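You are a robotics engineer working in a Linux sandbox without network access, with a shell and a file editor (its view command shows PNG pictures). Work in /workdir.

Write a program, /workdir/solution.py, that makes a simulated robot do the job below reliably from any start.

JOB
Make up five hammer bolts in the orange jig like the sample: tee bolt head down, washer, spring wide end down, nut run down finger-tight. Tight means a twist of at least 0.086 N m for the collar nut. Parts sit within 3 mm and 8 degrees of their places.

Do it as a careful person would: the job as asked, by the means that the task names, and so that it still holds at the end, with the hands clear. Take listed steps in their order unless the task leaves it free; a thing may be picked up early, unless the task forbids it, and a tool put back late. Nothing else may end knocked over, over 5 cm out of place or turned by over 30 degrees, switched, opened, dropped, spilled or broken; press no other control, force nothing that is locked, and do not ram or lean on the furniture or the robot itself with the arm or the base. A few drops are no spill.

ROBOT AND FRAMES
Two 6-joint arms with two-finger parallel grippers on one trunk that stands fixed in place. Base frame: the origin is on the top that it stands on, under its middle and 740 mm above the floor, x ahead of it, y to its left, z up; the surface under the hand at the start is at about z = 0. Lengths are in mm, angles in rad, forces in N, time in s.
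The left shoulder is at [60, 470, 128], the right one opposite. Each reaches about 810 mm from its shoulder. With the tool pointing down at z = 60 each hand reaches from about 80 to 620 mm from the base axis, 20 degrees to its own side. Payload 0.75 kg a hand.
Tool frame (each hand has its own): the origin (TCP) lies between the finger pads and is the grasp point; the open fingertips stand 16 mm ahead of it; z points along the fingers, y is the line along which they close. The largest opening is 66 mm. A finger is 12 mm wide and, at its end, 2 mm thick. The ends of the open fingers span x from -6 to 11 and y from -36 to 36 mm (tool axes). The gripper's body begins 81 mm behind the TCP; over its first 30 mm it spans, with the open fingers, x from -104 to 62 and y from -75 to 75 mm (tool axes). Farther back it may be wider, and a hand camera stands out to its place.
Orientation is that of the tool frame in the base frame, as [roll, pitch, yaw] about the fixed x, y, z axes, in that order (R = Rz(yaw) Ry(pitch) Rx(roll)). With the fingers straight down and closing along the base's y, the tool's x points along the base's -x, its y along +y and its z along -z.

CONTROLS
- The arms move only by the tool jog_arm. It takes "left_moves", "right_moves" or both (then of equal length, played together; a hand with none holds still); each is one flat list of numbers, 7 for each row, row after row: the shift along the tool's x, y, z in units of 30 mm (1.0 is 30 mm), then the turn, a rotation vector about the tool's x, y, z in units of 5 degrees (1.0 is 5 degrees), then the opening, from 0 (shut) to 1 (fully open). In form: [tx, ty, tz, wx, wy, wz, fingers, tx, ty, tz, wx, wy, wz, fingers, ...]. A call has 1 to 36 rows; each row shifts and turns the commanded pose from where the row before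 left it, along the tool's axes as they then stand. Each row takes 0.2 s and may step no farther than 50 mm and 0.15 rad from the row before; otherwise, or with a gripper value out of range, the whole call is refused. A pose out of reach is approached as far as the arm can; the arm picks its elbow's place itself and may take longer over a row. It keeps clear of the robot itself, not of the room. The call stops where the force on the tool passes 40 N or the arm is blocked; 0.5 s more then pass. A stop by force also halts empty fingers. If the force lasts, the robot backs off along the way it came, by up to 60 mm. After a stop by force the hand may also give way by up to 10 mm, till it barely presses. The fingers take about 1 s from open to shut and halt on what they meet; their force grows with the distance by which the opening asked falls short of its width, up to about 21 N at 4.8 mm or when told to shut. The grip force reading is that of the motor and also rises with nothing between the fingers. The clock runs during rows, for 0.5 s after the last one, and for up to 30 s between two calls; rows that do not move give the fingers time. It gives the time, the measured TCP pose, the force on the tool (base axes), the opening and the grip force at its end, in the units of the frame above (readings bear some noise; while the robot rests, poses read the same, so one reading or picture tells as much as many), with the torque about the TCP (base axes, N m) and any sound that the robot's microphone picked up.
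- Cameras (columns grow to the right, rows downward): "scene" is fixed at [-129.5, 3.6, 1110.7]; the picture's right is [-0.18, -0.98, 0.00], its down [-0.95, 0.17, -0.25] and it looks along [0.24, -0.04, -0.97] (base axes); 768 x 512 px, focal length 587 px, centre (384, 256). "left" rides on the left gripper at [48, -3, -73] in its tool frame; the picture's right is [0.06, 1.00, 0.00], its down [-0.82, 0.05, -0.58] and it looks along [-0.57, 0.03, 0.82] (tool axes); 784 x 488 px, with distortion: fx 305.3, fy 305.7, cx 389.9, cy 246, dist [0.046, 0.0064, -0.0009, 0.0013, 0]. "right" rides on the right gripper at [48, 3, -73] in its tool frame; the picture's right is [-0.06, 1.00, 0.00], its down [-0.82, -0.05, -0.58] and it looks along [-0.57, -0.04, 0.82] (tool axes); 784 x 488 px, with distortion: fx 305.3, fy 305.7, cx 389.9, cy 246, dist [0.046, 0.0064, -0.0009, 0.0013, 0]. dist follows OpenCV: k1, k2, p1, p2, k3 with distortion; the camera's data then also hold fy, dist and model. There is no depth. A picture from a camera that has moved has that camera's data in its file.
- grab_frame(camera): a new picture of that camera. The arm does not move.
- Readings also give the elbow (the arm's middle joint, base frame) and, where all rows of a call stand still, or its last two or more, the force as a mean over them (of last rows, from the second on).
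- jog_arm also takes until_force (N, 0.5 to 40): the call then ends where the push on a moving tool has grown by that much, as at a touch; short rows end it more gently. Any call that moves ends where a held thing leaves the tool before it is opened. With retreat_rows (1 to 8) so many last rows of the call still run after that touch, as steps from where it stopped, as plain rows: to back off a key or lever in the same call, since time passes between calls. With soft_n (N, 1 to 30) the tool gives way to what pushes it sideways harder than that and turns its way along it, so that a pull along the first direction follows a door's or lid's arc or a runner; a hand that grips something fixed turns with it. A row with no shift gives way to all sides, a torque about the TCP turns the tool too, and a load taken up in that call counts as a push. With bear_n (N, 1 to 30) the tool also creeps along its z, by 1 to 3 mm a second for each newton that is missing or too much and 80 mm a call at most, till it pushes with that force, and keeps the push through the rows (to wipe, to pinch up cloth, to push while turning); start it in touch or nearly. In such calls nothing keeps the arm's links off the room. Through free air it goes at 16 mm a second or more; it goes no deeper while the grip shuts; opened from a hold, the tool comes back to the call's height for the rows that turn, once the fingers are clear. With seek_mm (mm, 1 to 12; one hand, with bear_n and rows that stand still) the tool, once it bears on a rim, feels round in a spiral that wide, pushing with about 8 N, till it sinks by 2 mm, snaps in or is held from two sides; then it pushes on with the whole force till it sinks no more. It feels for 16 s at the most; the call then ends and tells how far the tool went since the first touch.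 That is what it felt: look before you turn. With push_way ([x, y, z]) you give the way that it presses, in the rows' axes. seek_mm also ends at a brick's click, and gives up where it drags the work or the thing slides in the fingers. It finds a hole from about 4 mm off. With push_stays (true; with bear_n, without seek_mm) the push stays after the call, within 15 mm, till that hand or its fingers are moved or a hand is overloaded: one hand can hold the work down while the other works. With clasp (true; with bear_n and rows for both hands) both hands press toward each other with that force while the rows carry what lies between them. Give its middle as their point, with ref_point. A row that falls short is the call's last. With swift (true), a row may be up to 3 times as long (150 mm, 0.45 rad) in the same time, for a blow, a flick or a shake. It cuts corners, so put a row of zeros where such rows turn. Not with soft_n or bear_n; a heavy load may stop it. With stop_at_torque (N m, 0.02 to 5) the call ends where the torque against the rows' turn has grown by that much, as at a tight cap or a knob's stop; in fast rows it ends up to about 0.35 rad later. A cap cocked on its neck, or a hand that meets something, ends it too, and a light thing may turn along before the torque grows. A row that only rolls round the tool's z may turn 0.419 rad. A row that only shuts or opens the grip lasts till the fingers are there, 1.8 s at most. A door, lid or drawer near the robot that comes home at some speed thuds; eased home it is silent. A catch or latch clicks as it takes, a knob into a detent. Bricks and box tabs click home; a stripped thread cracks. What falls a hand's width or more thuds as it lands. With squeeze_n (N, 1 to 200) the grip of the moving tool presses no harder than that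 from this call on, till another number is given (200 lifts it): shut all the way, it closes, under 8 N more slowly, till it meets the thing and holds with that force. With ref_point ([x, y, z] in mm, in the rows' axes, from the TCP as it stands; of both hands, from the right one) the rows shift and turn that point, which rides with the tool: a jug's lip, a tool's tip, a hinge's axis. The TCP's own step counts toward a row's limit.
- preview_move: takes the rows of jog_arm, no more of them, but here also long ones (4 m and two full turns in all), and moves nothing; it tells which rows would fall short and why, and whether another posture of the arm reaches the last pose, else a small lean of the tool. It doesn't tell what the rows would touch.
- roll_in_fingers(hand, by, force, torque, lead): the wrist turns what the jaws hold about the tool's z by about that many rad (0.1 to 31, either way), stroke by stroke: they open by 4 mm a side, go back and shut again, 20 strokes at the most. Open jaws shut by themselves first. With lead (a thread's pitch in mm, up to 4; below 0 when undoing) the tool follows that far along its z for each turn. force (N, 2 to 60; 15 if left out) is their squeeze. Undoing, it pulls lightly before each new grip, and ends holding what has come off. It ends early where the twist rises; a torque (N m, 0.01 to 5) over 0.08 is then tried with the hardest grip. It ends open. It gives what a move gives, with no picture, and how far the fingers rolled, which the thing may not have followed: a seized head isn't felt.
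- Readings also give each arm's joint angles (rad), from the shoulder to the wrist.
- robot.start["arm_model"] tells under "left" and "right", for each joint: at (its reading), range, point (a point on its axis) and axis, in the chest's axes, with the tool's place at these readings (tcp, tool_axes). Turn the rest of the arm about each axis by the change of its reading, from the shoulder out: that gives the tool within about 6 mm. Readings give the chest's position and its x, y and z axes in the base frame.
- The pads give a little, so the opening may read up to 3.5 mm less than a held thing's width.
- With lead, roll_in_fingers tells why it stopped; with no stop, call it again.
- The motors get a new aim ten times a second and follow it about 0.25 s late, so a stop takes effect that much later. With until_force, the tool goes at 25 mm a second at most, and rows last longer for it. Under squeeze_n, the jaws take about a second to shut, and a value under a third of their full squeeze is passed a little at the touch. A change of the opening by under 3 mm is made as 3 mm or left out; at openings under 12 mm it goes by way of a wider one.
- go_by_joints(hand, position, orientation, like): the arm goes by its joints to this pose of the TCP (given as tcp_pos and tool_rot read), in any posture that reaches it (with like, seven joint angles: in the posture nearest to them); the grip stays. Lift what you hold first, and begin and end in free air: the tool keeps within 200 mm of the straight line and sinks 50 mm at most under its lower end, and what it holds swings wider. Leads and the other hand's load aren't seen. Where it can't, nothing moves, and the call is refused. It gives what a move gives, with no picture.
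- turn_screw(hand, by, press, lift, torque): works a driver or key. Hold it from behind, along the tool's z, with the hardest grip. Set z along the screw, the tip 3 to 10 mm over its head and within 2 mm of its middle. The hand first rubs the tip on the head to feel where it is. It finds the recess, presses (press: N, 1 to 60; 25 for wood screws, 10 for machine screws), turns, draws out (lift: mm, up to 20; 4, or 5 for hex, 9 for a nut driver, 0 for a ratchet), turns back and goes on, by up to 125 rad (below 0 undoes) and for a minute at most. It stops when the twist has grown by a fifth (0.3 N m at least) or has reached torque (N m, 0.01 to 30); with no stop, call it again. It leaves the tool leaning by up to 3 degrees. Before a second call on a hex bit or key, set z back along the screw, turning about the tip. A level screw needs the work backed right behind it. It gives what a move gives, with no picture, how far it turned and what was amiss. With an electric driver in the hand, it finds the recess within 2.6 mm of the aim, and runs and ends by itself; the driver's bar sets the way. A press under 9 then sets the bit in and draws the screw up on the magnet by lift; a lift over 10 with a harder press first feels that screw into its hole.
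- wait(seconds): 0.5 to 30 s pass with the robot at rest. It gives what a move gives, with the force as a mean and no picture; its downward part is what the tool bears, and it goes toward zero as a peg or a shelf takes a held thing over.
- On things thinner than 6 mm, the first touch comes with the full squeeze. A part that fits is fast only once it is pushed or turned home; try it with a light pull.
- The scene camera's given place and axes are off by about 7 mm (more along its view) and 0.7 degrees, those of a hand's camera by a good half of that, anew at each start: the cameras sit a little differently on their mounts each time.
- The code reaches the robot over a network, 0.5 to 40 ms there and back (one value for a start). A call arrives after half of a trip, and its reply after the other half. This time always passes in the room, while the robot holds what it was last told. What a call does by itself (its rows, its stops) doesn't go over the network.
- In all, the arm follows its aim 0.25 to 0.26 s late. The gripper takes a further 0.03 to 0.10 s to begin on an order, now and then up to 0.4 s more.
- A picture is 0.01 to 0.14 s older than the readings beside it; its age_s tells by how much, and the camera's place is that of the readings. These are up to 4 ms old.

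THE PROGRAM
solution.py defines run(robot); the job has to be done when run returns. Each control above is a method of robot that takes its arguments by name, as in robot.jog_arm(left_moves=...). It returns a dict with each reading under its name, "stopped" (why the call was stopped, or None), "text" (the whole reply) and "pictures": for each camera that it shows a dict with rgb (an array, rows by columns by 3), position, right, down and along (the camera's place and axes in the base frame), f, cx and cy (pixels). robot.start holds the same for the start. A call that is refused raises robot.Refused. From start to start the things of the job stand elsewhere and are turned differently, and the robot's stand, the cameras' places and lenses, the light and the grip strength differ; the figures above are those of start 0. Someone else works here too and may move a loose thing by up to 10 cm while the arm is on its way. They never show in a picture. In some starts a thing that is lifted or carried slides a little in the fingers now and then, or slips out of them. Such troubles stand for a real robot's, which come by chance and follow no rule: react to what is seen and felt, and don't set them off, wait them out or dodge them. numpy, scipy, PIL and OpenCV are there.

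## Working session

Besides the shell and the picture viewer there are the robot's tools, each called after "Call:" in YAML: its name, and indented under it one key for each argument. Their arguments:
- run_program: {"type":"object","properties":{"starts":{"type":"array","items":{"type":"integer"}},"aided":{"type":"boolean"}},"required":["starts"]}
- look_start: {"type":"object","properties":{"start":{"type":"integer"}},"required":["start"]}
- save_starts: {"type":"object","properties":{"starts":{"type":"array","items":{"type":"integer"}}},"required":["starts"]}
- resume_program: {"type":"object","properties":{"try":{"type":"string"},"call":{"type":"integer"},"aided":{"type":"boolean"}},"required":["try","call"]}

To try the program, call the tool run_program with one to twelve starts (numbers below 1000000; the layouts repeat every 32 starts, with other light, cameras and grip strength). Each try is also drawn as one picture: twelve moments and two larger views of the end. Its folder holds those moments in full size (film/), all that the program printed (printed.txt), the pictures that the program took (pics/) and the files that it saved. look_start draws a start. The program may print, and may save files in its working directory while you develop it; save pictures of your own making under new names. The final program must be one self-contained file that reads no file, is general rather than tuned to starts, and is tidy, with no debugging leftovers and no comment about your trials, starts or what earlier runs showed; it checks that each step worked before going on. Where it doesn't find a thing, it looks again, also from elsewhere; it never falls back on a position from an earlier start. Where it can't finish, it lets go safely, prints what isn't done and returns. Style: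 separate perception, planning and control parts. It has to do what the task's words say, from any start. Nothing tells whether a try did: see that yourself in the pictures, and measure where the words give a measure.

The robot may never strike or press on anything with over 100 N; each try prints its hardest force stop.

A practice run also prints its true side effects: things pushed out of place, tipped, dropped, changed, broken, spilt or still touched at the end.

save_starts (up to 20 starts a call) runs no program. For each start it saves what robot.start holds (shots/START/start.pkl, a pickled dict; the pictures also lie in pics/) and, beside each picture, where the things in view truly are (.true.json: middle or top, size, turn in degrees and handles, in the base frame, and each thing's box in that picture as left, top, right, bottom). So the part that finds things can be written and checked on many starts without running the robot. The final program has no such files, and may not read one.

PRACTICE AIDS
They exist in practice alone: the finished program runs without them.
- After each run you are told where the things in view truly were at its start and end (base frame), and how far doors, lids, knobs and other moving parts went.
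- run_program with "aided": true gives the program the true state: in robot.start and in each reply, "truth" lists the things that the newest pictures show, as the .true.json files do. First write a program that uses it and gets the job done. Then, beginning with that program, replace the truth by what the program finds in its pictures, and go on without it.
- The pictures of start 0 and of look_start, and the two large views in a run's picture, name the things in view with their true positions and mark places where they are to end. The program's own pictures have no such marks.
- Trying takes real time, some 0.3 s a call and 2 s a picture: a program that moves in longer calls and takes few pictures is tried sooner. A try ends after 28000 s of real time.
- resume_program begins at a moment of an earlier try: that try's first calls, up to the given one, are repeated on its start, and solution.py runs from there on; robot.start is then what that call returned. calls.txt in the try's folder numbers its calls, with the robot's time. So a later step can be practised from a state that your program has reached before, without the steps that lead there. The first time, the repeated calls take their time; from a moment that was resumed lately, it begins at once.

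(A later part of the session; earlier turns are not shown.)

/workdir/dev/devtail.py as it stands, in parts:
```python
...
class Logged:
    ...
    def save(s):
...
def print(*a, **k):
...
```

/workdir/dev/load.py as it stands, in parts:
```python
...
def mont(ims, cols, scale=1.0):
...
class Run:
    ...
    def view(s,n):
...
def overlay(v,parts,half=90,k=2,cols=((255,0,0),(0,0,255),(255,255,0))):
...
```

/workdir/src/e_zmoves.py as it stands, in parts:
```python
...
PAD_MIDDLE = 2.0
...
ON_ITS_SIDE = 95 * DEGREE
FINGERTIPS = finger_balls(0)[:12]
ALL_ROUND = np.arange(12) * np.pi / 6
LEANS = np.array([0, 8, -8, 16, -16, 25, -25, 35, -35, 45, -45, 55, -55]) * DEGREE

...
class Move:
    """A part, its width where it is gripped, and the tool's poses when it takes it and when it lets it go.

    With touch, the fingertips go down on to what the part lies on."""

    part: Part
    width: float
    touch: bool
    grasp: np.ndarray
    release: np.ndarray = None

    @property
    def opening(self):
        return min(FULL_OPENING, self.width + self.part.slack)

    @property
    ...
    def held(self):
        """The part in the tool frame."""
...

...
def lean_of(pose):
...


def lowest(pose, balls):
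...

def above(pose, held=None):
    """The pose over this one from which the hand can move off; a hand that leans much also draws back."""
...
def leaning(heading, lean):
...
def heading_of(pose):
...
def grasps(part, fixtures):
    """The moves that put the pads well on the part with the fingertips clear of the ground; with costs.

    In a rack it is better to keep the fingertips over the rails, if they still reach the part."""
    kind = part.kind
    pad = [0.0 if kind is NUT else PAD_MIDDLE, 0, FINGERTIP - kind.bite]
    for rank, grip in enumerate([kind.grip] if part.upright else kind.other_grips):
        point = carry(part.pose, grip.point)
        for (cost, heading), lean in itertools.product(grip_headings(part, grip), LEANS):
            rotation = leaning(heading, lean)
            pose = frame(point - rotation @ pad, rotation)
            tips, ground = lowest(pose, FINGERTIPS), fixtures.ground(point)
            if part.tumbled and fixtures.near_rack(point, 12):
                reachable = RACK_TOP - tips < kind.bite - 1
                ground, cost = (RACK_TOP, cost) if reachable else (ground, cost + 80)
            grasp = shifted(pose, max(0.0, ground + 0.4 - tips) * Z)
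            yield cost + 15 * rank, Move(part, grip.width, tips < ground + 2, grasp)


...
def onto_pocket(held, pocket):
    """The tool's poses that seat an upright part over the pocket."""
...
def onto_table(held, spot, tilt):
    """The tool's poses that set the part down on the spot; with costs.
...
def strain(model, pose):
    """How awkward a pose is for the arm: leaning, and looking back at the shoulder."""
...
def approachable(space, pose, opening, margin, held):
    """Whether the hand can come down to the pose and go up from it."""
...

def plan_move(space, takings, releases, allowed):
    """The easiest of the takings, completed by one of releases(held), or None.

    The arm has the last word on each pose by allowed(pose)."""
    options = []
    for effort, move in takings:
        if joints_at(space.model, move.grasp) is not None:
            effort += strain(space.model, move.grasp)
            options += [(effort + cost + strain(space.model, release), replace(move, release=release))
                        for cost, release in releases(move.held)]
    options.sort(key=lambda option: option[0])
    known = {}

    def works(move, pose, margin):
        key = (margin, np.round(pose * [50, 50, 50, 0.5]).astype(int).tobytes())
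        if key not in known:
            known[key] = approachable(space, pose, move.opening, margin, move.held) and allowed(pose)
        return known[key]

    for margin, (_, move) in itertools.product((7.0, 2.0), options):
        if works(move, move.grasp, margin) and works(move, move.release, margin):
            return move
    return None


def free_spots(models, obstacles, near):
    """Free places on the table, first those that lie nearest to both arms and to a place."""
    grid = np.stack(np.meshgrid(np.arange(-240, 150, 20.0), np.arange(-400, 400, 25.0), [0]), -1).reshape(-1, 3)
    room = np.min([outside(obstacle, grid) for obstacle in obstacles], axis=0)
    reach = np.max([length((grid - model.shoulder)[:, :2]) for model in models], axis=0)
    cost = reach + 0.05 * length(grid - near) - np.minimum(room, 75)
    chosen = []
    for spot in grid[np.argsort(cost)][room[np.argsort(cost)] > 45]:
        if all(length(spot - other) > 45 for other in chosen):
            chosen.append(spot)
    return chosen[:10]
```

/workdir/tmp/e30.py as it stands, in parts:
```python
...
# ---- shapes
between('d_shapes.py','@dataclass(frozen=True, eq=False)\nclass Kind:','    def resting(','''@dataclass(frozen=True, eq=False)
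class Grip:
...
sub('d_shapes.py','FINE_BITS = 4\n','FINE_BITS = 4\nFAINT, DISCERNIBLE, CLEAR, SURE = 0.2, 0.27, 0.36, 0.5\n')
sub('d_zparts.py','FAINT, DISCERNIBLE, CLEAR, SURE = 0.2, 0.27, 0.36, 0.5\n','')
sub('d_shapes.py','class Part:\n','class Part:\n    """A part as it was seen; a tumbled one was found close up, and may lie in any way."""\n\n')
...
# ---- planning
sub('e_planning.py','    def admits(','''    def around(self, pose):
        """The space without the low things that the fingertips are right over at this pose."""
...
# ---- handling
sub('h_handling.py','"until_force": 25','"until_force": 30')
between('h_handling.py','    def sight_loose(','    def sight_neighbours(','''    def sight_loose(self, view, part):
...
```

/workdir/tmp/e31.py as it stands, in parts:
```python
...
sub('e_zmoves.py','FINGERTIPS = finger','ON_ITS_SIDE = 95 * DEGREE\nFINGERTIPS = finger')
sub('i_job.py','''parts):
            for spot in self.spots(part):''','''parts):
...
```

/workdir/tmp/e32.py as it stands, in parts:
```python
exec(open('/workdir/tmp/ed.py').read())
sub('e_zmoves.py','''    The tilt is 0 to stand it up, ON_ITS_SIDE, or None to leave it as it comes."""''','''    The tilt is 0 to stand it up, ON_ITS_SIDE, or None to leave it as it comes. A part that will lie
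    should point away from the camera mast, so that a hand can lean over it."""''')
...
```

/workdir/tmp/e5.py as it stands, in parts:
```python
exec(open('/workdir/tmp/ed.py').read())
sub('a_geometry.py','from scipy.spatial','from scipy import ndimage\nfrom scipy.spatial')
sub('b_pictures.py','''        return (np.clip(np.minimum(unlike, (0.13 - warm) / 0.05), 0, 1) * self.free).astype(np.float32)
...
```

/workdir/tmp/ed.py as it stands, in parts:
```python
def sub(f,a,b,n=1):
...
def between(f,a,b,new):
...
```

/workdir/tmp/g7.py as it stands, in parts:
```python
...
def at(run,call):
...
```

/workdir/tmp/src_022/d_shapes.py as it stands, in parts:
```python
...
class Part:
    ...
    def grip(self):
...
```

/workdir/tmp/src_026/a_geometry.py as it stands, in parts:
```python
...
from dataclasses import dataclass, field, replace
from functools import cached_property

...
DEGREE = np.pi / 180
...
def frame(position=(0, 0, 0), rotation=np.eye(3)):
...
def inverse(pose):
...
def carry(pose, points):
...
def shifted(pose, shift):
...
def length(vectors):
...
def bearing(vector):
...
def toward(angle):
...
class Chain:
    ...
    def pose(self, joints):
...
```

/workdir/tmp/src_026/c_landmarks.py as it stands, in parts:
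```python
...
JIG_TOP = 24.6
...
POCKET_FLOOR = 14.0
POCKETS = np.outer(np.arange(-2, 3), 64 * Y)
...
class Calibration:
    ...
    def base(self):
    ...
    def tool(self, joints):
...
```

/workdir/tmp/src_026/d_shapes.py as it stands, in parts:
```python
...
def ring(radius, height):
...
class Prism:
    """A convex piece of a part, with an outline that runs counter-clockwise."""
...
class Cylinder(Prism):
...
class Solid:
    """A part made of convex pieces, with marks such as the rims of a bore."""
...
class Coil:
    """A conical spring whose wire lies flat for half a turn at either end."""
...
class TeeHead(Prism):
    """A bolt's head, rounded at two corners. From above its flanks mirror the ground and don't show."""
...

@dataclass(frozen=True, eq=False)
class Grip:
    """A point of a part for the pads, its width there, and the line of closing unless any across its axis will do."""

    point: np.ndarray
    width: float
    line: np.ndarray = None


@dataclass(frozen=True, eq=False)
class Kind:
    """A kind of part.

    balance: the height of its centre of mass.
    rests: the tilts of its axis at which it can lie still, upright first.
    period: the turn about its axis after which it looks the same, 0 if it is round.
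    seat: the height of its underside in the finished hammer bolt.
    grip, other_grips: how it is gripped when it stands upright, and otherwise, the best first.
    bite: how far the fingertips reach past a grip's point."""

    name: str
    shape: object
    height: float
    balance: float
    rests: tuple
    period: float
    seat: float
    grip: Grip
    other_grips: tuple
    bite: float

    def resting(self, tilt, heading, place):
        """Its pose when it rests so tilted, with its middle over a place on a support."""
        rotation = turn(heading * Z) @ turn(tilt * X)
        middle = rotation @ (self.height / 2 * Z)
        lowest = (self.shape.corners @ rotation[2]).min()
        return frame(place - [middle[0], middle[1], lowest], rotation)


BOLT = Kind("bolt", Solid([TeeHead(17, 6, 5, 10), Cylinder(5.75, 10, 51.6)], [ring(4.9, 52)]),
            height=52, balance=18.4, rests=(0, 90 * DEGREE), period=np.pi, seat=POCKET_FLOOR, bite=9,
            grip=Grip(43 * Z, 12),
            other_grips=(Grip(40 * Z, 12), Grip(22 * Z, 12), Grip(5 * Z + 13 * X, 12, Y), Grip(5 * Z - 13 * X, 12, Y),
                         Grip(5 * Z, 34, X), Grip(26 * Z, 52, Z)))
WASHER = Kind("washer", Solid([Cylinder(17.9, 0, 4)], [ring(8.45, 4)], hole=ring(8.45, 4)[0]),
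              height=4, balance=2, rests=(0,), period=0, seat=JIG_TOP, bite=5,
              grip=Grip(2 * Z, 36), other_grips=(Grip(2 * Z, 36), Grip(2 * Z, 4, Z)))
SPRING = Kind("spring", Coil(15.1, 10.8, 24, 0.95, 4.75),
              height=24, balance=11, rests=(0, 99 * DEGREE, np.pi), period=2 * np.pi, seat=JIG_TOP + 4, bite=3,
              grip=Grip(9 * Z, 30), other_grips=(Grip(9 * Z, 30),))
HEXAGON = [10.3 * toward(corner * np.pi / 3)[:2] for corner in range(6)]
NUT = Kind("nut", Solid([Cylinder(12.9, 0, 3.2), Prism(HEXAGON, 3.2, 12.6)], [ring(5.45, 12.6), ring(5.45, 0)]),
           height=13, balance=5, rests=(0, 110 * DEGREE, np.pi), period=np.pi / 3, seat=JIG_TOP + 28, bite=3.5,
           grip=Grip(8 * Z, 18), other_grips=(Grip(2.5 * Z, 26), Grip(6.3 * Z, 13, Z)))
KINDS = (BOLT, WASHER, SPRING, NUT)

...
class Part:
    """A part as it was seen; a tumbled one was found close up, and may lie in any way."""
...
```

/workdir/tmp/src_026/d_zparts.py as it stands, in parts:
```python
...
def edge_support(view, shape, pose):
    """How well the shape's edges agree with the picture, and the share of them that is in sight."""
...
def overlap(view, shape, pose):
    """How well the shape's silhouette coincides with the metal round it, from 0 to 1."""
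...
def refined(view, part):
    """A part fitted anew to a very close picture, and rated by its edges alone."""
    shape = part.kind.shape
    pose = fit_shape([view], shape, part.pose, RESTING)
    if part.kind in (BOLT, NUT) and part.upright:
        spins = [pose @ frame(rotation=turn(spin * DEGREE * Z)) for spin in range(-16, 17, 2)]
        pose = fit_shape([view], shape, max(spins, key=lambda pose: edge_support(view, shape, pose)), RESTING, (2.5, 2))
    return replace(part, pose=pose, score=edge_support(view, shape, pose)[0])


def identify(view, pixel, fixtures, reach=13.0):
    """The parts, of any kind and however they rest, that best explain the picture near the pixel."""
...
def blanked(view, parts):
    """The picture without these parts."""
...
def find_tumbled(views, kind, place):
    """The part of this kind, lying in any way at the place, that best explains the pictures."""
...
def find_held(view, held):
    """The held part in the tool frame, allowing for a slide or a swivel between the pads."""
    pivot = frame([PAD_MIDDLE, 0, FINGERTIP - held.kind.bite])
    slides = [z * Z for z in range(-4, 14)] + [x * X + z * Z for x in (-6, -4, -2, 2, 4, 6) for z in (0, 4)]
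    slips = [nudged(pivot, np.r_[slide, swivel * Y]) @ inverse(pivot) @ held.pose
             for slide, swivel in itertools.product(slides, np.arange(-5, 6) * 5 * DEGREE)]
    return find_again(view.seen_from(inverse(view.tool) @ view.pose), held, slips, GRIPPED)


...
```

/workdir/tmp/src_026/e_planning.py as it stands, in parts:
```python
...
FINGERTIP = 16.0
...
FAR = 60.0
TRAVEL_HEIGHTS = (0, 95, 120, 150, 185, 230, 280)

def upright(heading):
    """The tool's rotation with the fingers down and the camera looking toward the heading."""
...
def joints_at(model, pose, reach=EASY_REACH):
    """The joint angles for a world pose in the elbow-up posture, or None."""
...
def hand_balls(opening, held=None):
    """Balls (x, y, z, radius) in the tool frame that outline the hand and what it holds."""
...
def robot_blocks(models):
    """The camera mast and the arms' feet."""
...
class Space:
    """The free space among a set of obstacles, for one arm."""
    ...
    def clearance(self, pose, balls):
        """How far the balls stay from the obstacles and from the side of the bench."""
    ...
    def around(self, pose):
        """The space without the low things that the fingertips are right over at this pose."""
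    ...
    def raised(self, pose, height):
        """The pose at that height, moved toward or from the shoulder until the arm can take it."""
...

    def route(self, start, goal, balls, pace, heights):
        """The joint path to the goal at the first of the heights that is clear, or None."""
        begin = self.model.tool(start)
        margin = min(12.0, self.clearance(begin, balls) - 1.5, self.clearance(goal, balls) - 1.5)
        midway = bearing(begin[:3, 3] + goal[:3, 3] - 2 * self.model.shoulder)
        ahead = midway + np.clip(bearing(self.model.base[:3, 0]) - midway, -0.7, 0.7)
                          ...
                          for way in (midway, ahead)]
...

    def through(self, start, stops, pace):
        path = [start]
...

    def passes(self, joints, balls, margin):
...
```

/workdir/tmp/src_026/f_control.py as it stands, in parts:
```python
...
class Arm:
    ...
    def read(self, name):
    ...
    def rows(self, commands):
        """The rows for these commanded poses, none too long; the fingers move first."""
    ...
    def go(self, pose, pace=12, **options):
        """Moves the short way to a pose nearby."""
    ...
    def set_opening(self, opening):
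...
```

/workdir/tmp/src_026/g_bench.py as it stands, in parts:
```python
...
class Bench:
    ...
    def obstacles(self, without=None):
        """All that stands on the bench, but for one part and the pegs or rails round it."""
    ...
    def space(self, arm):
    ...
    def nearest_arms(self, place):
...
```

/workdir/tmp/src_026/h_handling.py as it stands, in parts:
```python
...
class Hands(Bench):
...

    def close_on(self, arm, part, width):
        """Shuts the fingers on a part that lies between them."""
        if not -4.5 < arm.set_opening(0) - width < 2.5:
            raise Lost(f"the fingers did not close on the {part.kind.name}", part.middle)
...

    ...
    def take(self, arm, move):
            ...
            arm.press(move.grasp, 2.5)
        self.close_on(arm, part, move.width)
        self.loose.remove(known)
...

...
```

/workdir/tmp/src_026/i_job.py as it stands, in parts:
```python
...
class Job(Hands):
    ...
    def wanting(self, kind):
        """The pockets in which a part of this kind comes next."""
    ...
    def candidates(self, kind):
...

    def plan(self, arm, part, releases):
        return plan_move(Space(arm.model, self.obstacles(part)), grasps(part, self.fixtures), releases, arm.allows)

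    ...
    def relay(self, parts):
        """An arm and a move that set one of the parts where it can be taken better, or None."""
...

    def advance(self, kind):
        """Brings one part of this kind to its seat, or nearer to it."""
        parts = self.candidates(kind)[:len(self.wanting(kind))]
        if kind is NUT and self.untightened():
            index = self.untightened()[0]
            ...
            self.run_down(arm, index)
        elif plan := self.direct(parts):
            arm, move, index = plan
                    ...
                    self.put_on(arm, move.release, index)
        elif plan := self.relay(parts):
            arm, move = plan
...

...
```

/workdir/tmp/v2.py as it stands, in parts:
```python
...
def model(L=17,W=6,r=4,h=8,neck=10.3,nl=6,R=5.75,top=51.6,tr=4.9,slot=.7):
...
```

```bash
cd /workdir; cat > tmp/e1.py <<'E'
exec(open('/workdir/tmp/ed.py').read())
sub('d_zparts.py','''    """A part fitted anew to a very close picture, and rated by its edges alone."""''','''    """A part fitted anew to a very close picture, and rated by its edges or, if they are faint, by its silhouette."""''')
sub('d_zparts.py','''    return replace(part, pose=pose, score=edge_support(view, shape, pose)[0])


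def identify''','''    silhouette = overlap(view, shape, pose) - (0.1 if part.tumbled else 0.35)
    return replace(part, pose=pose, score=max(edge_support(view, shape, pose)[0], silhouette))


def identify''')
between('e_planning.py','    def route(','    def through(','''    def roomier(self, pose, balls):
        """A place on the table beside the pose over which the hand, turned as it is, is farthest from tall things."""
        def room(place):
            high = shifted(place, 140 * Z)
            return -FAR if joints_at(self.model, high) is None else self.clearance(high, balls)

        return max((shifted(pose, 80 * toward(way) - pose[2, 3] * Z) for way in ALL_ROUND), key=room)

    def detours(self, begin, goal, balls):
        """Lists of places to pass over on the way to the goal, the shortest ways first."""
        midway = bearing(begin[:3, 3] + goal[:3, 3] - 2 * self.model.shoulder)
        ahead = midway + np.clip(bearing(self.model.base[:3, 0]) - midway, -0.7, 0.7)
        middles = [[]] + [[frame(self.model.shoulder * [1, 1, 0] + radius * toward(way), upright(way))]
                          for radius, way in ((330, midway), (330, ahead), (270, ahead))]
        yield from middles
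        out, into = [self.roomier(begin, balls)], [self.roomier(goal, balls)]
        for middle in middles:
            yield from (out + middle, middle + into, out + middle + into)

    def route(self, start, goal, balls, pace, heights):
        """The joint path to the goal at the first of the heights that is clear, or None."""
        begin = self.model.tool(start)
        margin = min(12.0, self.clearance(begin, balls) - 1.5, self.clearance(goal, balls) - 1.5)
        for detour in self.detours(begin, goal, balls):
            for height in heights:
                stops = [self.raised(stop, height) for stop in [begin, *detour, goal] if stop[2, 3] < height - 5]
                path = self.through(start, stops + [goal], pace)
                if path and all(self.passes(joints, balls, margin) for joints in path):
                    return path
        return None

''')
sub('e_planning.py','TRAVEL_HEIGHTS = (0,','ALL_ROUND = np.arange(12) * np.pi / 6\nTRAVEL_HEIGHTS = (0,')
sub('e_zmoves.py','ALL_ROUND = np.arange(12) * np.pi / 6\n','')
E
python3 tmp/e1.py; cat > tmp/n3.py <<'E'
exec(open('/workdir/tmp/g7.py').read().split("\nif __name__")[0])
import time
R,b=at('026_start5',363)
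rng=np.random.default_rng(int(sys.argv[1]) if len(sys.argv)>1 else 0)
stats={}
for a in b.arms:
    sp=b.space(a); tight=Space(a.model,b.obstacles())
    def sample(cramped):
        while True:
            xy=np.array([rng.uniform(-60,120),a.outward*rng.uniform(40,480),0]) if cramped else np.array([rng.uniform(100,520),a.outward*rng.uniform(-150,450),0])
            p=frame(carry(a.model.base,xy)*[1,1,0]+18*Z,leaning(rng.uniform(0,7),rng.choice([0,0,8,-8,16,-16,25,-25,35,-35,50])*DEGREE))
            if approachable(Space(a.model,robot_blocks([x.model for x in b.arms])),p,30,2,None): return above(p)
    for i in range(40):
        c=sample(True); o=sample(i%4==0); 
        for s,g in ((c,o),(o,c)):
            q=joints_at(a.model,s); balls=hand_balls(66 if i%2 else 12); t=time.time()
            if sp.clearance(s,balls)<0 or sp.clearance(g,balls)<0: continue
            path=sp.route(q,g,balls,28,TRAVEL_HEIGHTS); dt=time.time()-t
            stats[path is not None]=stats.get(path is not None,0)+1
            if path is None or dt>3: print(a.side,path and len(path),round(dt,1),carry(inverse(a.model.base),s[:3,3]).round(),round(heading_of(s),1),round(lean_of(s),2),'->',carry(inverse(a.model.base),g[:3,3]).round(),round(heading_of(g),1),round(lean_of(g),2),round(sp.clearance(s,balls)),round(sp.clearance(g,balls)))
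print(stats)
E
timeout 550 python3 tmp/n3.py
```

```text
left 47 3.4 [431. 211.  96.] 1.6 0.61 -> [-56. 112.  96.] -0.1 0.28 18 18
{True: 148}
```

```bash
cd /workdir; cat > tmp/n4.py <<'E'
exec(open('/workdir/tmp/g7.py').read().split("\nif __name__")[0])
R,b=at('026_start5',363);a=b.arms[0];a.reading=R.log[366][2]
sp=b.space(a)
for h in np.arange(0,6.2,0.52):
    g=frame([-107.9,25,95],upright(h))
    if joints_at(a.model,g) is not None: print(round(h,1),len(sp.route(a.joints,g,hand_balls(10),20,TRAVEL_HEIGHTS) or []),end='; ')
E
python3 tmp/n4.py; echo; sed -n '/^119[0-9] /,$p' runs/026_start8/notes.txt | cut -c1-150 | head -40;  python3 tmp/lg.py 026_start8 1204 1216 q | cut -c1-200
```

```text
0.0 70; 0.5 76; 1.0 82; 1.6 89; 2.1 87; 2.6 81; 3.1 75; 3.6 69; 4.2 69; 4.7 69; 5.2 69; 5.7 69; 
1194 loose nut 0.81 [4.5 2.3 0.4] -0.35 0.35
1194 RELAY nut right [282.9 -93.1 6.2] [-180.0 24.3 27.8] 45.00 10.79 18 to 34.03
1198 loose nut 0.74 [-0.2 -0.2 -0.0] -0.37 0.30
1201 low 0.52 [0.5 1.5 -0.3] [0.3 0.2 0.6]
1204 PRINT Setback: the fingers did not close on the nut.
1215 STUDY [283.1 -91.8 12.0] 3 [283.1 -97.1 14.9] n0.80/1
1215 studied nut [284.5 -92.5 6.0] -0.68
1215 RELAY nut right [284.5 -92.5 6.0] [-180.0 26.6 26.6] 45.00 11.29 18 to 34.03
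1219 refined 0.75
1219 loose nut 0.75 [-0.1 0.1 -0.3] -1.00 0.72
1227 low 0.75 [-0.3 -0.1 0.3] [-0.2 -0.2 0.3]
1232 PRINT Setback: the fingers did not close on the nut.
1244 STUDY [284.2 -92.6 12.0] 3 [283.1 -96.9 14.8] n0.80/1
1244 studied nut [284.5 -92.3 6.0] -0.62
1253 STUDY [284.5 -92.3 12.0] 3 [282.9 -97.4 14.9] n0.78/0
1253 studied nut [284.1 -92.9 6.0] -0.56
1253 RELAY nut right [284.1 -92.9 6.0] [-180.0 24.5 28.1] 45.00 10.83 18 to 34.09
1256 refined 0.65
1256 loose nut 0.65 [0.3 0.5 -0.2] -0.86 0.79
1264 low 0.50 [0.4 1.2 -0.1] [-0.3 0.1 -2.3]
1267 PRINT Setback: the fingers did not close on the nut.
1278 STUDY [284.7 -91.2 12.0] 3 [284.8 -96.4 14.9] n0.78/1
1278 studied nut [286.0 -92.1 6.8] 0.01
1278 RELAY nut right [286.0 -92.1 6.8] [-180.0 26.4 26.6] 45.00 10.15 18 to 34.04
1282 refined 0.77
1282 loose nut 0.77 [-0.1 -0.2 -0.4] -0.38 1.38
1287 low 0.78 [-0.0 0.2 -0.2] [0.1 -0.3 -0.6]
1291 PRINT Setback: the fingers did not close on the nut.
1303 STUDY [285.9 -92.1 12.0] 3 [284.6 -96.2 14.8] n0.79/1
1303 studied nut [285.9 -91.7 6.3] -0.36
1312 STUDY [285.9 -91.7 12.0] 3 [284.7 -96.0 14.8] n0.80/1
1312 studied nut [286.1 -91.4 6.2] -0.45
1312 RELAY nut right [286.1 -91.4 6.2] [-180.0 24.5 27.9] 45.00 10.20 18 to 34.02
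1315 refined 0.67
1315 loose nut 0.67 [-0.0 -0.1 -0.4] -0.84 0.65
1322 low 0.47 [0.5 1.5 0.0] [0.2 0.2 -0.2]
1329 PRINT Setback: the fingers did not close on the nut.
1340 STUDY [286.5 -90.1 12.0] 3 [285.7 -96.2 15.0] n0.77/1
1340 studied nut [287.0 -91.6 6.0] -0.77
1340 RELAY nut right [287.0 -91.6 6.0] [-180.0 26.7 26.5] 45.00 11.85 18 to 34.03
1204 jog r 2 d [0. 0. 0.] op 0 pos [ 597.5 -123.3   23.2] F [-9. -4.  4.] gap 24.2 q [ 0.37  0.9   1.04  0.91  0.93 -1.48] 
1205 jog r 2 d [0. 0. 0.] op 40 pos [ 597.6 -123.2   23.4] F [0. 0. 0.] gap 40.3 q [ 0.37  0.9   1.04  0.91  0.93 -1.49] 
1206 jog r 12 d [-47.8  -0.2 -86.2] op 40 pos [ 591.5 -154.9  103.6] F [7. 2. 0.] gap 40.3 q [ 0.32  0.73  1.1   0.86  1.04 -1.43] 
1207 go_ r 1 d [0. 0. 0.] op 0 pos [ 591.5 -154.9  103.6] F [ 2.  1. -1.] gap 40.3 q [ 0.32  0.73  1.1   0.86  1.04 -1.44] 
1208 jog r 18 d [-4.5 16.9 -8. ] op 66 pos [ 581.  -166.7  110.7] F [8. 5. 3.] gap 66.0 q [ 0.5   0.66  1.01  0.08  1.09 -1.59] 
1209 look right
1210 go_ r 1 d [0. 0. 0.] op 0 pos [ 580.9 -166.7  110.7] F [9. 5. 2.] gap 66.0 q [ 0.5   0.66  1.01  0.08  1.09 -1.59] 
1211 jog r 18 d [-15.9 -26.5  -1. ] op 66 pos [ 582.9 -139.3  122.9] F [-10.  -6.  -3.] gap 66.0 q [ 0.55  0.64  1.05  0.06  0.96 -2.74] 
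1212 look right
1213 go_ r 1 d [0. 0. 0.] op 0 pos [ 582.4 -139.5  123.3] F [-7. -3. -4.] gap 66.0 q [ 0.55  0.64  1.05  0.06  0.96 -2.74] 
1214 jog r 28 d [-2.2 31.6  3.5] op 66 pos [ 567.1 -163.2  107.1] F [6. 3. 1.] gap 66.0 q [ 0.52  0.74  0.87  0.06  1.3  -0.86] 
1215 look right
1216 go_ r 1 d [0. 0. 0.] op 0 pos [ 567.  -163.3  107.5] F [-4. -2. -1.] gap 66.0 q [ 0.52  0.74  0.87  0.06  1.3  -0.86] 
```

```bash
cd /workdir; cat > tmp/e2.py <<'E'
exec(open('/workdir/tmp/ed.py').read())
sub('d_shapes.py','''    """A point of a part for the pads, its width there, and the line of closing unless any across its axis will do."""

    point: np.ndarray
    width: float
    line: np.ndarray = None
''','''    """A point of a part for the pads, its width there, and the line of closing unless any across its axis will do.

    Below the point there may be a collar, of this height, that is wider by so much."""

    point: np.ndarray
    width: float
    line: np.ndarray = None
    collar: tuple = (0, 0)
''')
sub('d_shapes.py','grip=Grip(8 * Z, 18), other','grip=Grip(8 * Z, 18, collar=(3.2, 8)), other')
sub('e_zmoves.py','''    """A part, its width where it is gripped, and the tool's poses when it takes it and when it lets it go.''','''    """A part, the grip on it, and the tool's poses when it takes it and when it lets it go.''')
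sub('e_zmoves.py','    width: float\n    touch','    grip: Grip\n    touch')
sub('e_zmoves.py','self.width + self.part.slack','self.grip.width + self.part.slack')
sub('e_zmoves.py','''            grasp = shifted(pose, max(0.0, ground + 0.4 - tips) * Z)
            yield cost + 15 * rank, Move(part, grip.width, tips < ground + 2, grasp)''','''            grasp = shifted(pose, max(0.0, ground + grip.collar[0] + 0.4 - tips) * Z)
            yield cost + 15 * rank, Move(part, grip, tips < ground + 2 and not grip.collar[0], grasp)''')
sub('h_handling.py','def close_on(self, arm, part, width):','def close_on(self, arm, part, grip):')
sub('h_handling.py','if not -4.5 < arm.set_opening(0) - width < 2.5:','if not -4.5 < arm.set_opening(0) - grip.width < 2.5 + grip.collar[1]:')
sub('h_handling.py','self.close_on(arm, part, move.width)','self.close_on(arm, part, move.grip)')
sub('i_job.py','move.width','move.grip.width')
E
python3 tmp/e2.py; grep -n "JIG_HALF =\|POCKETS =" src/*.py; grep -n "studied washer\|studied spring" runs/026_start9/notes.txt runs/026_start20/notes.txt | head -30; cat tmp/k5.py
```

```text
src/c_landmarks.py:9:JIG_HALF = np.array([28.2, 175.3])
src/c_landmarks.py:14:POCKETS = np.outer(np.arange(-2, 3), 64 * Y)
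runs/026_start9/notes.txt:67:325 studied washer [39.4 305.5 19.3] 16.97
runs/026_start9/notes.txt:82:367 studied washer [38.5 365.6 18.9] 16.48
runs/026_start9/notes.txt:97:417 studied washer [37.6 152.9 14.4] -1.35
runs/026_start9/notes.txt:113:466 studied washer [37.8 152.7 14.3] -1.16
runs/026_start9/notes.txt:115:479 studied washer [37.7 152.8 14.9] -0.60
runs/026_start9/notes.txt:117:492 studied washer [37.7 152.8 14.5] -1.08
runs/026_start9/notes.txt:119:505 studied washer [37.8 152.7 14.0] -1.59
runs/026_start9/notes.txt:121:518 studied washer [37.8 152.8 14.5] -1.08
runs/026_start9/notes.txt:123:531 studied washer [37.7 152.7 14.3] -1.25
runs/026_start9/notes.txt:125:544 studied washer [37.7 152.5 13.8] -1.84
runs/026_start9/notes.txt:127:557 studied washer [37.7 152.8 14.4] -1.24
runs/026_start9/notes.txt:129:570 studied washer [37.8 152.6 14.4] -1.19
runs/026_start9/notes.txt:136:597 studied spring [-122.4 -208.3 12.2] -0.33
runs/026_start9/notes.txt:151:731 studied spring [-97.0 -199.5 11.7] -1.07
runs/026_start20/notes.txt:83:425 studied washer [40.2 305.2 19.7] 17.30
runs/026_start20/notes.txt:136:619 studied spring [-92.9 -184.6 12.4] 0.33
runs/026_start20/notes.txt:151:665 studied spring [-56.1 -255.8 13.3] 1.16
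runs/026_start20/notes.txt:173:792 studied spring [44.0 -159.4 18.4] 1.27
runs/026_start20/notes.txt:182:825 studied spring [45.7 -163.4 14.3] 0.44
runs/026_start20/notes.txt:184:838 studied spring [45.5 -163.4 14.0] 0.27
runs/026_start20/notes.txt:186:851 studied spring [45.8 -163.3 14.0] 0.34
runs/026_start20/notes.txt:188:864 studied spring [45.6 -163.2 14.2] 0.51
runs/026_start20/notes.txt:190:877 studied spring [45.6 -163.3 14.3] 0.53
runs/026_start20/notes.txt:192:890 studied spring [45.7 -163.3 14.2] 0.43
runs/026_start20/notes.txt:194:903 studied spring [45.7 -163.1 14.1] 0.42
runs/026_start20/notes.txt:196:916 studied spring [45.6 -163.3 14.2] 0.54
runs/026_start20/notes.txt:198:929 studied spring [45.8 -163.3 13.9] 0.11
exec(open('/workdir/tmp/g7.py').read().split("\nif __name__")[0])
import time
for name,call in (('023_start24',76),('023_start24',196),('024_start5',67),('024_start5',184),('025_start10',27)):
    R=Run(name); call=[n['call'] for n in R.notes if n['call']>=call][1]
    R,b=at(name,call); j=Job.__new__(Job); j.__dict__.update(b.__dict__); j.felt=[]
    st=[n for n in R.notes if n['call']==call][0]['state']
    for a in j.arms: a.allows=lambda p:True
    for p in j.loose:
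        if not p.upright and p.score>0.33:
            t=time.time(); r=j.relay([p])
            if r:
                a,m=r; print(name,call,p.kind.name,p.middle,round(p.tilt/DEGREE),p.tumbled,'->',a.side,'lean',round(lean_of(m.grasp)/DEGREE),round(lean_of(m.release)/DEGREE),m.width,m.touch,'held',m.held.pose[:3,3],'to',m.release[:3,3],round(m.held.at(m.release@m.held.pose).tilt/DEGREE),round(time.time()-t,1))
            else: print(name,call,p.kind.name,'none',round(time.time()-t,1))
```

```bash
cd /workdir; sed -n '95,113p' runs/026_start9/notes.txt | cut -c1-130; sed -n '172,182p' runs/026_start20/notes.txt | cut -c1-130; cat > tmp/why.py <<'E'
exec(open('/workdir/tmp/g7.py').read().split("\nif __name__")[0])
import time
def case(name,call,near):
    R=Run(name); call=[n['call'] for n in R.notes if n['call']>=call][0]
    R,b=at(name,call); b.felt=[]
    for a in b.arms: a.allows=lambda p:True
    p=min(b.loose,key=lambda p:length((p.middle-np.r_[near,0])[:2]))
    return R,b,p
def why(b,p,top=6):
    print(p.kind.name,p.middle,'tilt',round(p.tilt/DEGREE),'axis',p.pose[:3,2],'tumbled',p.tumbled,round(p.score,2))
    for a in b.nearest_arms(p.middle):
        sp=Space(a.model,b.obstacles(p)); rows=[]
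        for cost,m in grasps(p,b.fixtures):
            if joints_at(a.model,m.grasp) is None: continue
            balls=hand_balls(m.opening); s2=sp.around(m.grasp)
            rows.append((s2.clearance(m.grasp,balls),lowest(m.grasp,balls[len(FINGERTIPS):]),approachable(sp,m.grasp,m.opening,2,m.held),cost,m.grip.width,round(heading_of(m.grasp)/DEGREE),round(np.arctan2(m.grasp[:3,2]@toward(heading_of(m.grasp)),-m.grasp[2,2])/DEGREE),m.grasp[:3,3].round()))
        rows.sort(key=lambda r:-r[0])
        for r in rows[:top]: print('  ',a.side,'clear %.1f low %.1f'%r[:2],*r[2:])
    t=time.time(); r=b.relay([p])
    if r: a,m=r; print('   PLAN',a.side,'lean',round(lean_of(m.grasp)/DEGREE),round(lean_of(m.release)/DEGREE),m.grip.width,m.touch,'grasp',m.grasp[:3,3],'to',m.release[:3,3],round(m.held.at(m.release@m.held.pose).tilt/DEGREE),round(time.time()-t,1))
    else: print('   NO PLAN',round(time.time()-t,1))
if __name__=='__main__':
    ims=[]
    for name,call,near in (('026_start9',480,(38,153)),('026_start20',840,(46,-163))):
        R,b,p=case(name,call,near); why(b,p)
        for n in [n for n in R.notes if n['call']<call and n['tag']=='study'][-4:-1]: ims.append(overlay(R.view(n),[p],half=70,k=2))
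    save(mont(ims,3))
E
python3 tmp/why.py
```

```text
404 PRINT Setback: dev drop washer.
417 STUDY [26.8 152.0 12.0] 4 [35.3 152.6 16.3] w0.58/55
417 studied washer [37.6 152.9 14.4] -1.35
417 DIRECT washer left [99.8 334.3 18.6] 2 0.00
421 loose washer 0.86 [-0.4 0.6 1.3] 17.73 0.66
424 low 0.78 [0.1 0.4 -0.0] [0.3 -0.1 -0.7]
429 held 0.84 [0.3 0.0 -0.6 -0.4 0.7 -2.0]
430 entry [-0.1 -0.0 -1.3]
432 down [-0.4 0.1 -0.9]
434 seated 0.73 [0.2 -0.1 24.6]
435 DIRECT washer left [99.7 274.5 18.9] 1 16.00
438 loose washer 0.78 [-0.6 0.5 1.1] 17.89 0.32
442 low 0.72 [-0.2 0.4 -0.1] [-0.0 -0.1 -0.5]
447 held 0.85 [-0.4 0.1 0.5 -0.1 -0.3 0.2]
448 entry [-0.2 0.3 0.3]
451 down [1.2 -0.3 0.7]
453 seated 0.74 [-0.2 1.4 24.6]
466 STUDY [37.6 152.9 12.0] 4 [35.2 152.3 15.6] w0.58/54
466 studied washer [37.8 152.7 14.3] -1.16
792 STUDY [19.1 -71.7 12.0] 4 [42.1 -150.0 19.2] s0.29/84
792 studied spring [44.0 -159.4 18.4] 1.27
792 DIRECT spring right [-190.0 -128.1 12.0] 3 8.00
796 loose spring 0.60 [0.2 0.1 -0.1] -0.38 0.95
800 low 0.43 [0.3 0.3 0.0] [0.2 0.5 -0.1]
805 held 0.66 [-0.2 0.3 -0.1 0.2 0.1 -0.2]
808 entry [0.2 0.2 -0.3]
810 down [0.7 0.1 -1.0]
812 seated 0.40 [-0.2 -0.1 28.6]
825 STUDY [44.0 -159.4 12.0] 4 [44.9 -161.6 15.7] s0.44/101
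825 studied spring [45.7 -163.4 14.3] 0.44
bolt [220.51  77.75  26.24] tilt 1 axis [-0.02 -0.01  1.  ] tumbled False 0.33
   left clear -14.3 low 37.9 False 8 12 178 -25 [215.  78.  49.]
   left clear -14.7 low 32.2 False 0 12 -107 55 [221.  82.  49.]
   left clear -14.8 low 10.0 False 0 12 73 -55 [222.  84.  46.]
   left clear -15.2 low 39.2 False 0 12 163 -16 [216.  79.  49.]
   left clear -15.3 low 38.1 False 8 12 -2 25 [219.  78.  50.]
   left clear -15.4 low 35.8 False 0 12 -107 45 [221.  81.  50.]
   right clear -20.5 low 34.8 False 8 12 -152 -45 [215.  75.  47.]
   right clear -21.2 low 35.8 False 8 12 28 45 [217.  76.  50.]
   right clear -23.3 low 34.8 False 0 12 -137 -45 [215.  73.  47.]
   right clear -23.9 low 35.8 False 0 12 43 45 [218.  75.  50.]
   right clear -25.1 low 10.0 False 0 12 -167 -55 [213.  76.  46.]
   right clear -25.6 low 10.0 False 8 12 -152 -55 [214.  74.  46.]
   NO PLAN 9.2
spring [   6.73 -164.15   36.64] tilt 3 axis [-0.03 -0.05  1.  ] tumbled False 0.21
   right clear 18.0 low 35.3 True 8 30 -80 -16 [   8. -169.   46.]
   right clear 18.0 low 33.7 True 8 30 -80 -25 [   8. -171.   45.]
   right clear 18.0 low 31.9 True 8 30 -80 -35 [   8. -173.   43.]
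   right clear 18.0 low 29.4 True 8 30 -80 -45 [   9. -174.   41.]
   right clear 18.0 low 30.4 True 8 30 100 45 [   8. -172.   44.]
   right clear 17.6 low 32.1 True 8 30 100 35 [   8. -170.   45.]
   left clear -5.9 low 30.4 False 0 30 -65 45 [   4. -157.   44.]
   left clear -9.5 low 30.4 False 0 30 -95 45 [   7. -156.   44.]
   left clear -10.9 low 29.4 False 0 30 145 -45 [  -2. -158.   41.]
   left clear -10.9 low 29.4 False 8 30 130 -45 [  -0. -156.   41.]
   left clear -11.4 low 3.9 False 8 30 70 -55 [  11. -153.   39.]
   left clear -11.6 low 26.0 False 8 30 -110 55 [  10. -155.   43.]
   PLAN right lean 0 3 30 False grasp [   6.99 -162.01   46.65] to [-179.91   27.65   22.86] 2 1.1
```

```bash
cd /workdir; cat > tmp/why.py <<'E'
exec(open('/workdir/tmp/g7.py').read().split("\nif __name__")[0])
import time,re
def study_views(R,call):
    ns=[n for n in R.notes if n['call']<=call][-4:]
    return [n for n in ns if n['tag']=='study']
def case(name,call):
    f=f'/workdir/tmp/case_{name}_{call}.pkl'
    R,b=at(name,call); b.felt=[]
    for a in b.arms: a.allows=lambda p:True
    views=[blanked(R.view(n),b.stacked+[p for p in b.loose if p.credible]) for n in study_views(R,call)]
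    if not os.path.exists(f):
        L=[l for l in open(R.dir+'/notes.txt') if l.startswith(f'{call} ')]
        kind=KN[[l for l in L if 'studied' in l][0].split()[2]]; spot=np.array(re.findall(r'\[(.*?)\]',[l for l in L if 'STUDY' in l][-1])[1].split(),float)
        p=find_tumbled(views,kind,spot); pickle.dump((kind.name,p.pose,p.score),open(f,'wb'))
    k,pose,s=pickle.load(open(f,'rb')); p=Part(KN[k],pose,s,tumbled=True); b.loose.append(p)
    return R,b,p,views
def why(b,p,top=4):
    print(p.kind.name,p.middle,'tilt',round(p.tilt/DEGREE),'axis',p.pose[:3,2],'tumbled',p.tumbled,round(p.score,2))
    for a in b.nearest_arms(p.middle):
        sp=Space(a.model,b.obstacles(p)); rows=[]
        for cost,m in grasps(p,b.fixtures):
            if joints_at(a.model,m.grasp) is None: continue
            balls=hand_balls(m.opening); s2=sp.around(m.grasp)
            rows.append((s2.clearance(m.grasp,balls),lowest(m.grasp,balls[len(FINGERTIPS):]),approachable(sp,m.grasp,m.opening,2,m.held),cost,m.grip.width,round(heading_of(m.grasp)/DEGREE),round(np.arctan2(m.grasp[:3,2]@toward(heading_of(m.grasp)),-m.grasp[2,2])/DEGREE),m.grasp[:3,3].round()))
        rows.sort(key=lambda r:-r[0])
        for r in rows[:top]: print('  ',a.side,'clear %.1f low %.1f'%r[:2],*r[2:])
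    t=time.time(); r=b.relay([p])
    if r: a,m=r; print('   PLAN',a.side,'lean',round(lean_of(m.grasp)/DEGREE),round(lean_of(m.release)/DEGREE),m.grip.width,m.touch,'grasp',m.grasp[:3,3],'to',m.release[:3,3],round(m.held.at(m.release@m.held.pose).tilt/DEGREE),round(time.time()-t,1))
    else: print('   NO PLAN',round(time.time()-t,1))
if __name__=='__main__':
    ims=[]
    for a in sys.argv[1:]:
        name,call=a.split(':'); R,b,p,views=case(name,int(call)); why(b,p)
        for v in views[:3]: ims.append(overlay(v,[p],half=70,k=2))
    save(mont(ims,3))
E
python3 tmp/why.py 026_start9:479 026_start20:838
```

```text
washer [ 37.69 152.83  14.92] tilt 54 axis [0.81 0.01 0.59] tumbled True 0.57
   left clear 1.5 low 14.7 False 0 36 1 -16 [ 43. 153.  25.]
   left clear 1.4 low 13.2 False 0 36 1 -25 [ 44. 153.  24.]
   left clear 1.2 low 11.5 False 0 36 1 -35 [ 46. 153.  23.]
   left clear 1.0 low 16.0 False 0 36 1 -8 [ 41. 153.  26.]
   NO PLAN 2.3
spring [  45.51 -163.35   14.02] tilt 101 axis [-0.4   0.89 -0.19] tumbled True 0.44
   right clear -5.1 low -15.2 False 0 30 -66 -55 [  52. -177.   20.]
   right clear -5.2 low 7.0 False 0 30 114 55 [  51. -175.   24.]
   right clear -5.4 low 10.4 False 0 30 -66 -45 [  51. -176.   22.]
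   right clear -5.5 low 12.8 False 0 30 -66 -35 [  50. -174.   24.]
   left clear -17.2 low 11.4 False 0 30 -66 45 [  44. -159.   25.]
   NO PLAN 3.0
```

View /workdir/tmp/a.png

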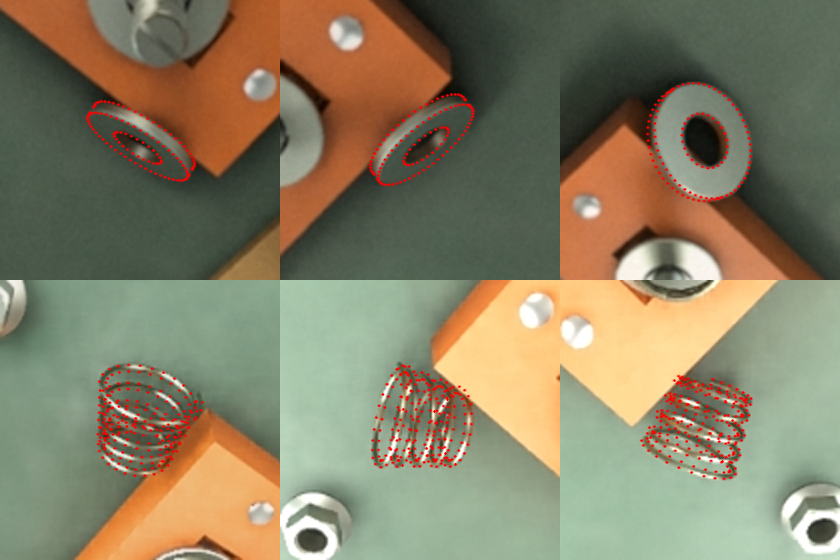

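```bash
cd /workdir; cat > tmp/e3.py <<'E'
exec(open('/workdir/tmp/ed.py').read())
between('d_shapes.py','class Grip:','@dataclass(frozen=True, eq=False)\nclass Kind','''class Grip:
    """A way to grip a part.

    point, width: where on the part the pads belong, and how wide it is there.
    bite: how far the fingertips reach past the point.
    line: the line of closing, unless any across the part's axis will do.
    collar: the height of a collar below the point, and how much wider it is."""

    point: np.ndarray
    width: float
    bite: float
    line: np.ndarray = None
    collar: tuple = (0, 0)


''')
sub('d_shapes.py','''    grip, other_grips: how it is gripped when it stands upright, and otherwise, the best first.
    bite: how far the fingertips reach past a grip's point."""''','''    grip, other_grips: how it is gripped when it stands upright, and otherwise, the best first."""''')
sub('d_shapes.py','    other_grips: tuple\n    bite: float\n','    other_grips: tuple\n')
between('d_shapes.py','BOLT = Kind(','KINDS = ','''BOLT = Kind("bolt", Solid([TeeHead(17, 6, 5, 10), Cylinder(5.75, 10, 51.6)], [ring(4.9, 52)]),
            height=52, balance=18.4, rests=(0, 90 * DEGREE), period=np.pi, seat=POCKET_FLOOR,
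            grip=Grip(43 * Z, 12, 9),
            other_grips=(Grip(40 * Z, 12, 9), Grip(22 * Z, 12, 9), Grip(5 * Z + 13 * X, 12, 9, Y),
                         Grip(5 * Z - 13 * X, 12, 9, Y), Grip(5 * Z, 34, 9, X), Grip(26 * Z, 52, 9, Z)))
WASHER = Kind("washer", Solid([Cylinder(17.9, 0, 4)], [ring(8.45, 4)], hole=ring(8.45, 4)[0]),
              height=4, balance=2, rests=(0,), period=0, seat=JIG_TOP,
              grip=Grip(2 * Z, 36, 5), other_grips=(Grip(2 * Z, 36, 5), Grip(2 * Z, 4, -8, Z)))
SPRING = Kind("spring", Coil(15.1, 10.8, 24, 0.95, 4.75),
              height=24, balance=11, rests=(0, 99 * DEGREE, np.pi), period=2 * np.pi, seat=JIG_TOP + 4,
              grip=Grip(9 * Z, 30, 3), other_grips=(Grip(9 * Z, 30, 3), Grip(12 * Z, 24, 12, Z)))
HEXAGON = [10.3 * toward(corner * np.pi / 3)[:2] for corner in range(6)]
NUT = Kind("nut", Solid([Cylinder(12.9, 0, 3.2), Prism(HEXAGON, 3.2, 12.6)], [ring(5.45, 12.6), ring(5.45, 0)]),
           height=13, balance=5, rests=(0, 110 * DEGREE, np.pi), period=np.pi / 3, seat=JIG_TOP + 28,
           grip=Grip(8 * Z, 18, 3.5, collar=(3.2, 8)), other_grips=(Grip(2.5 * Z, 26, 3.5), Grip(6.3 * Z, 13, 3.5, Z)))
''')
sub('d_shapes.py','Grip(2 * Z, 4, -8, Z)','Grip(2 * Z, 4, 5, Z)')
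sub('d_zparts.py','held.kind.bite','held.kind.grip.bite')
sub('e_zmoves.py','''    pad = [0.0 if kind is NUT else PAD_MIDDLE, 0, FINGERTIP - kind.bite]
    for rank, grip in enumerate([kind.grip] if part.upright else kind.other_grips):
        point = carry(part.pose, grip.point)
''','''    for rank, grip in enumerate([kind.grip] if part.upright else kind.other_grips):
        point, pad = carry(part.pose, grip.point), [0.0 if kind is NUT else PAD_MIDDLE, 0, FINGERTIP - grip.bite]
''')
sub('e_zmoves.py','kind.bite - 1','grip.bite - 1')
between('e_zmoves.py','def plan_move(','def free_spots','''class MovePlanner:
    """Finds the easiest way for one arm to take a part and set it down; allowed(pose) has the last word."""

    def __init__(self, space, takings, allowed):
        self.space, self.allowed = space, allowed
        self.takings = [(effort + strain(space.model, move.grasp), move) for effort, move in takings
                        if joints_at(space.model, move.grasp) is not None]
        self.verdicts = {}

    def works(self, move, pose, margin):
        key = (margin, move.opening, np.round(pose * [50, 50, 50, 0.5]).astype(int).tobytes())
        if key not in self.verdicts:
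            self.verdicts[key] = approachable(self.space, pose, move.opening, margin, move.held) and self.allowed(pose)
        return self.verdicts[key]

    def plan(self, releases, margins=AMPLE):
        """The easiest taking that one of releases(held) completes, at the first margin that allows any; or None."""
        options = [(effort + cost + strain(self.space.model, release), replace(move, release=release))
                   for effort, move in self.takings for cost, release in releases(move.held)]
        options.sort(key=lambda option: option[0])
        for margin, (_, move) in itertools.product(margins, options):
            if self.works(move, move.grasp, margin) and self.works(move, move.release, max(margin, AMPLE[-1])):
                return move
        return None


''')
sub('e_zmoves.py','LEANS = np','AMPLE, BARE = (7.0, 2.0), (0.0,)\nLEANS = np')
between('i_job.py','    def plan(self','    def advance(','''    def planner(self, arm, part):
        return MovePlanner(Space(arm.model, self.obstacles(part)), grasps(part, self.fixtures), arm.allows)

    def direct(self, parts, planner):
        """An arm, a move and a pocket that bring one of the parts straight to its seat, or None."""
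        for part in parts:
            for arm in self.nearest_arms(part.middle) if part.upright else []:
                for index in sorted(self.wanting(part.kind), key=lambda i: length(POCKETS[i] - arm.model.shoulder)):
                    if move := planner(arm, part).plan(lambda held: onto_pocket(held, POCKETS[index])):
                        return arm, move, index
        return None

    def spots(self, part):
        return free_spots([arm.model for arm in self.arms], self.obstacles(part), part.middle)

    def relay(self, parts, planner):
        """An arm and a move that set one of the parts where it can be taken better, or None."""
        for margins, anyhow, part in itertools.product((AMPLE, BARE), (False, True), parts):
            tilt = None if anyhow else ON_ITS_SIDE if part.tilt > 135 * DEGREE else 0
            for spot in self.spots(part):
                if (anyhow or part.upright) and length((spot - part.middle)[:2]) < 30:
                    continue
                for arm in self.nearest_arms(part.middle):
                    if move := planner(arm, part).plan(lambda held: onto_table(held, spot, tilt), margins):
                        return arm, move
        return None

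''')
sub('i_job.py','''        parts = self.candidates(kind)[:len(self.wanting(kind))]
''','''        parts, planner = self.candidates(kind)[:len(self.wanting(kind))], cache(self.planner)
''')
sub('i_job.py','self.direct(parts)','self.direct(parts, planner)')
sub('i_job.py','self.relay(parts)','self.relay(parts, planner)')
sub('a_geometry.py','import cached_property','import cache, cached_property')
sub('tmp/why.py','b.relay([p])','b.relay([p],cache(b.planner))')
E
python3 tmp/e3.py; grep -n "studied bolt" runs/026_start13/notes.txt | head -8;  grep -n "STUDY" runs/026_start30/notes.txt | sed -n 1,30p | cut -c1-110; python3 tmp/why.py 026_start9:479 026_start20:838 | grep PLAN
```

```text
16:159 studied bolt [-36.1 336.8 33.0] 6.89
31:205 studied bolt [-97.1 335.2 24.5] 7.55
50:282 studied bolt [-94.9 343.5 18.9] 6.02
57:340 studied bolt [-95.2 343.7 18.8] 6.00
59:1173 studied bolt [-95.3 344.4 14.4] -2.12
64:1275 studied bolt [-95.2 343.5 18.7] 6.06
71:1333 studied bolt [-95.2 343.4 18.6] 5.87
78:1426 studied bolt [-95.0 343.1 17.9] 5.20
15:165 STUDY [-4.0 98.3 12.0] 4 [26.3 86.7 25.0] b0.51/91
37:238 STUDY [-94.8 244.0 12.0] 4 [-73.8 243.3 20.5] b0.59/90
50:285 STUDY [-64.1 243.2 12.0] 4 [-73.9 243.3 20.5] b0.59/89
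65:345 STUDY [-97.6 -77.7 12.0] 4 [-53.6 -70.2 17.3] b0.44/56
70:362 STUDY [33.4 84.4 12.0] 4 [39.7 79.3 21.2] b0.62/143
78:386 STUDY [35.3 81.3 12.0] 4 [36.5 80.9 23.3] b0.58/142
85:416 STUDY [-140.2 -50.6 12.0] 4 [-137.6 -50.9 17.5] b0.26/136
86:416 STUDY [-140.2 -50.6 12.0] 4 nothing
102:514 STUDY [-44.0 -137.7 12.0] 4 [-38.3 -127.7 10.9] b0.10/128
103:514 STUDY [-44.0 -137.7 12.0] 4 nothing
104:529 STUDY [-41.2 -58.4 12.0] 4 [-40.7 -118.1 12.5] b0.25/102
105:529 STUDY [-41.2 -58.4 12.0] 4 [-117.8 -51.3 12.8] b0.23/108
106:529 STUDY [-41.2 -58.4 12.0] 4 nothing
107:542 STUDY [-136.6 -50.5 12.0] 4 [-138.0 -51.2 17.8] b0.25/127
108:542 STUDY [-136.6 -50.5 12.0] 4 nothing
112:596 STUDY [-44.8 -115.8 12.0] 4 [-38.7 -125.8 10.9] b0.10/132 s0.11/85
113:596 STUDY [-44.8 -115.8 12.0] 4 [-119.3 -51.4 12.0] b0.13/113 s0.09/71
114:596 STUDY [-44.8 -115.8 12.0] 4 nothing
115:611 STUDY [-138.6 -49.6 12.0] 4 [-137.9 -51.3 17.5] b0.26/137 s0.13/103
116:611 STUDY [-138.6 -49.6 12.0] 4 nothing
117:618 STUDY [120.9 388.9 12.0] 1 nothing
121:669 STUDY [-37.2 -142.2 12.0] 4 [-37.9 -129.2 11.2] b0.14/123
122:669 STUDY [-37.2 -142.2 12.0] 4 nothing
123:684 STUDY [119.7 217.4 12.0] 4 nothing
124:697 STUDY [-137.0 -50.9 12.0] 4 [-137.8 -51.0 17.4] b0.28/127
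131:728 STUDY [-99.3 -75.9 12.0] 4 [-101.8 -76.4 17.5] b0.21/136
132:728 STUDY [-99.3 -75.9 12.0] 4 [-39.7 -120.8 8.4] b0.11/38
133:728 STUDY [-99.3 -75.9 12.0] 4 nothing
136:780 STUDY [-186.8 -106.4 12.0] 4 [-187.3 -108.5 14.7] b0.09/35 w0.41/16 s0.57/1
138:795 STUDY [-101.1 -75.8 12.0] 4 [-101.6 -76.3 17.5] b0.20/126 w0.29/84
   PLAN left lean 8 3 36 False grasp [ 41.2  152.88  25.54] to [-180.     23.52   25.24] 43 0.8
   NO PLAN 1.9
```

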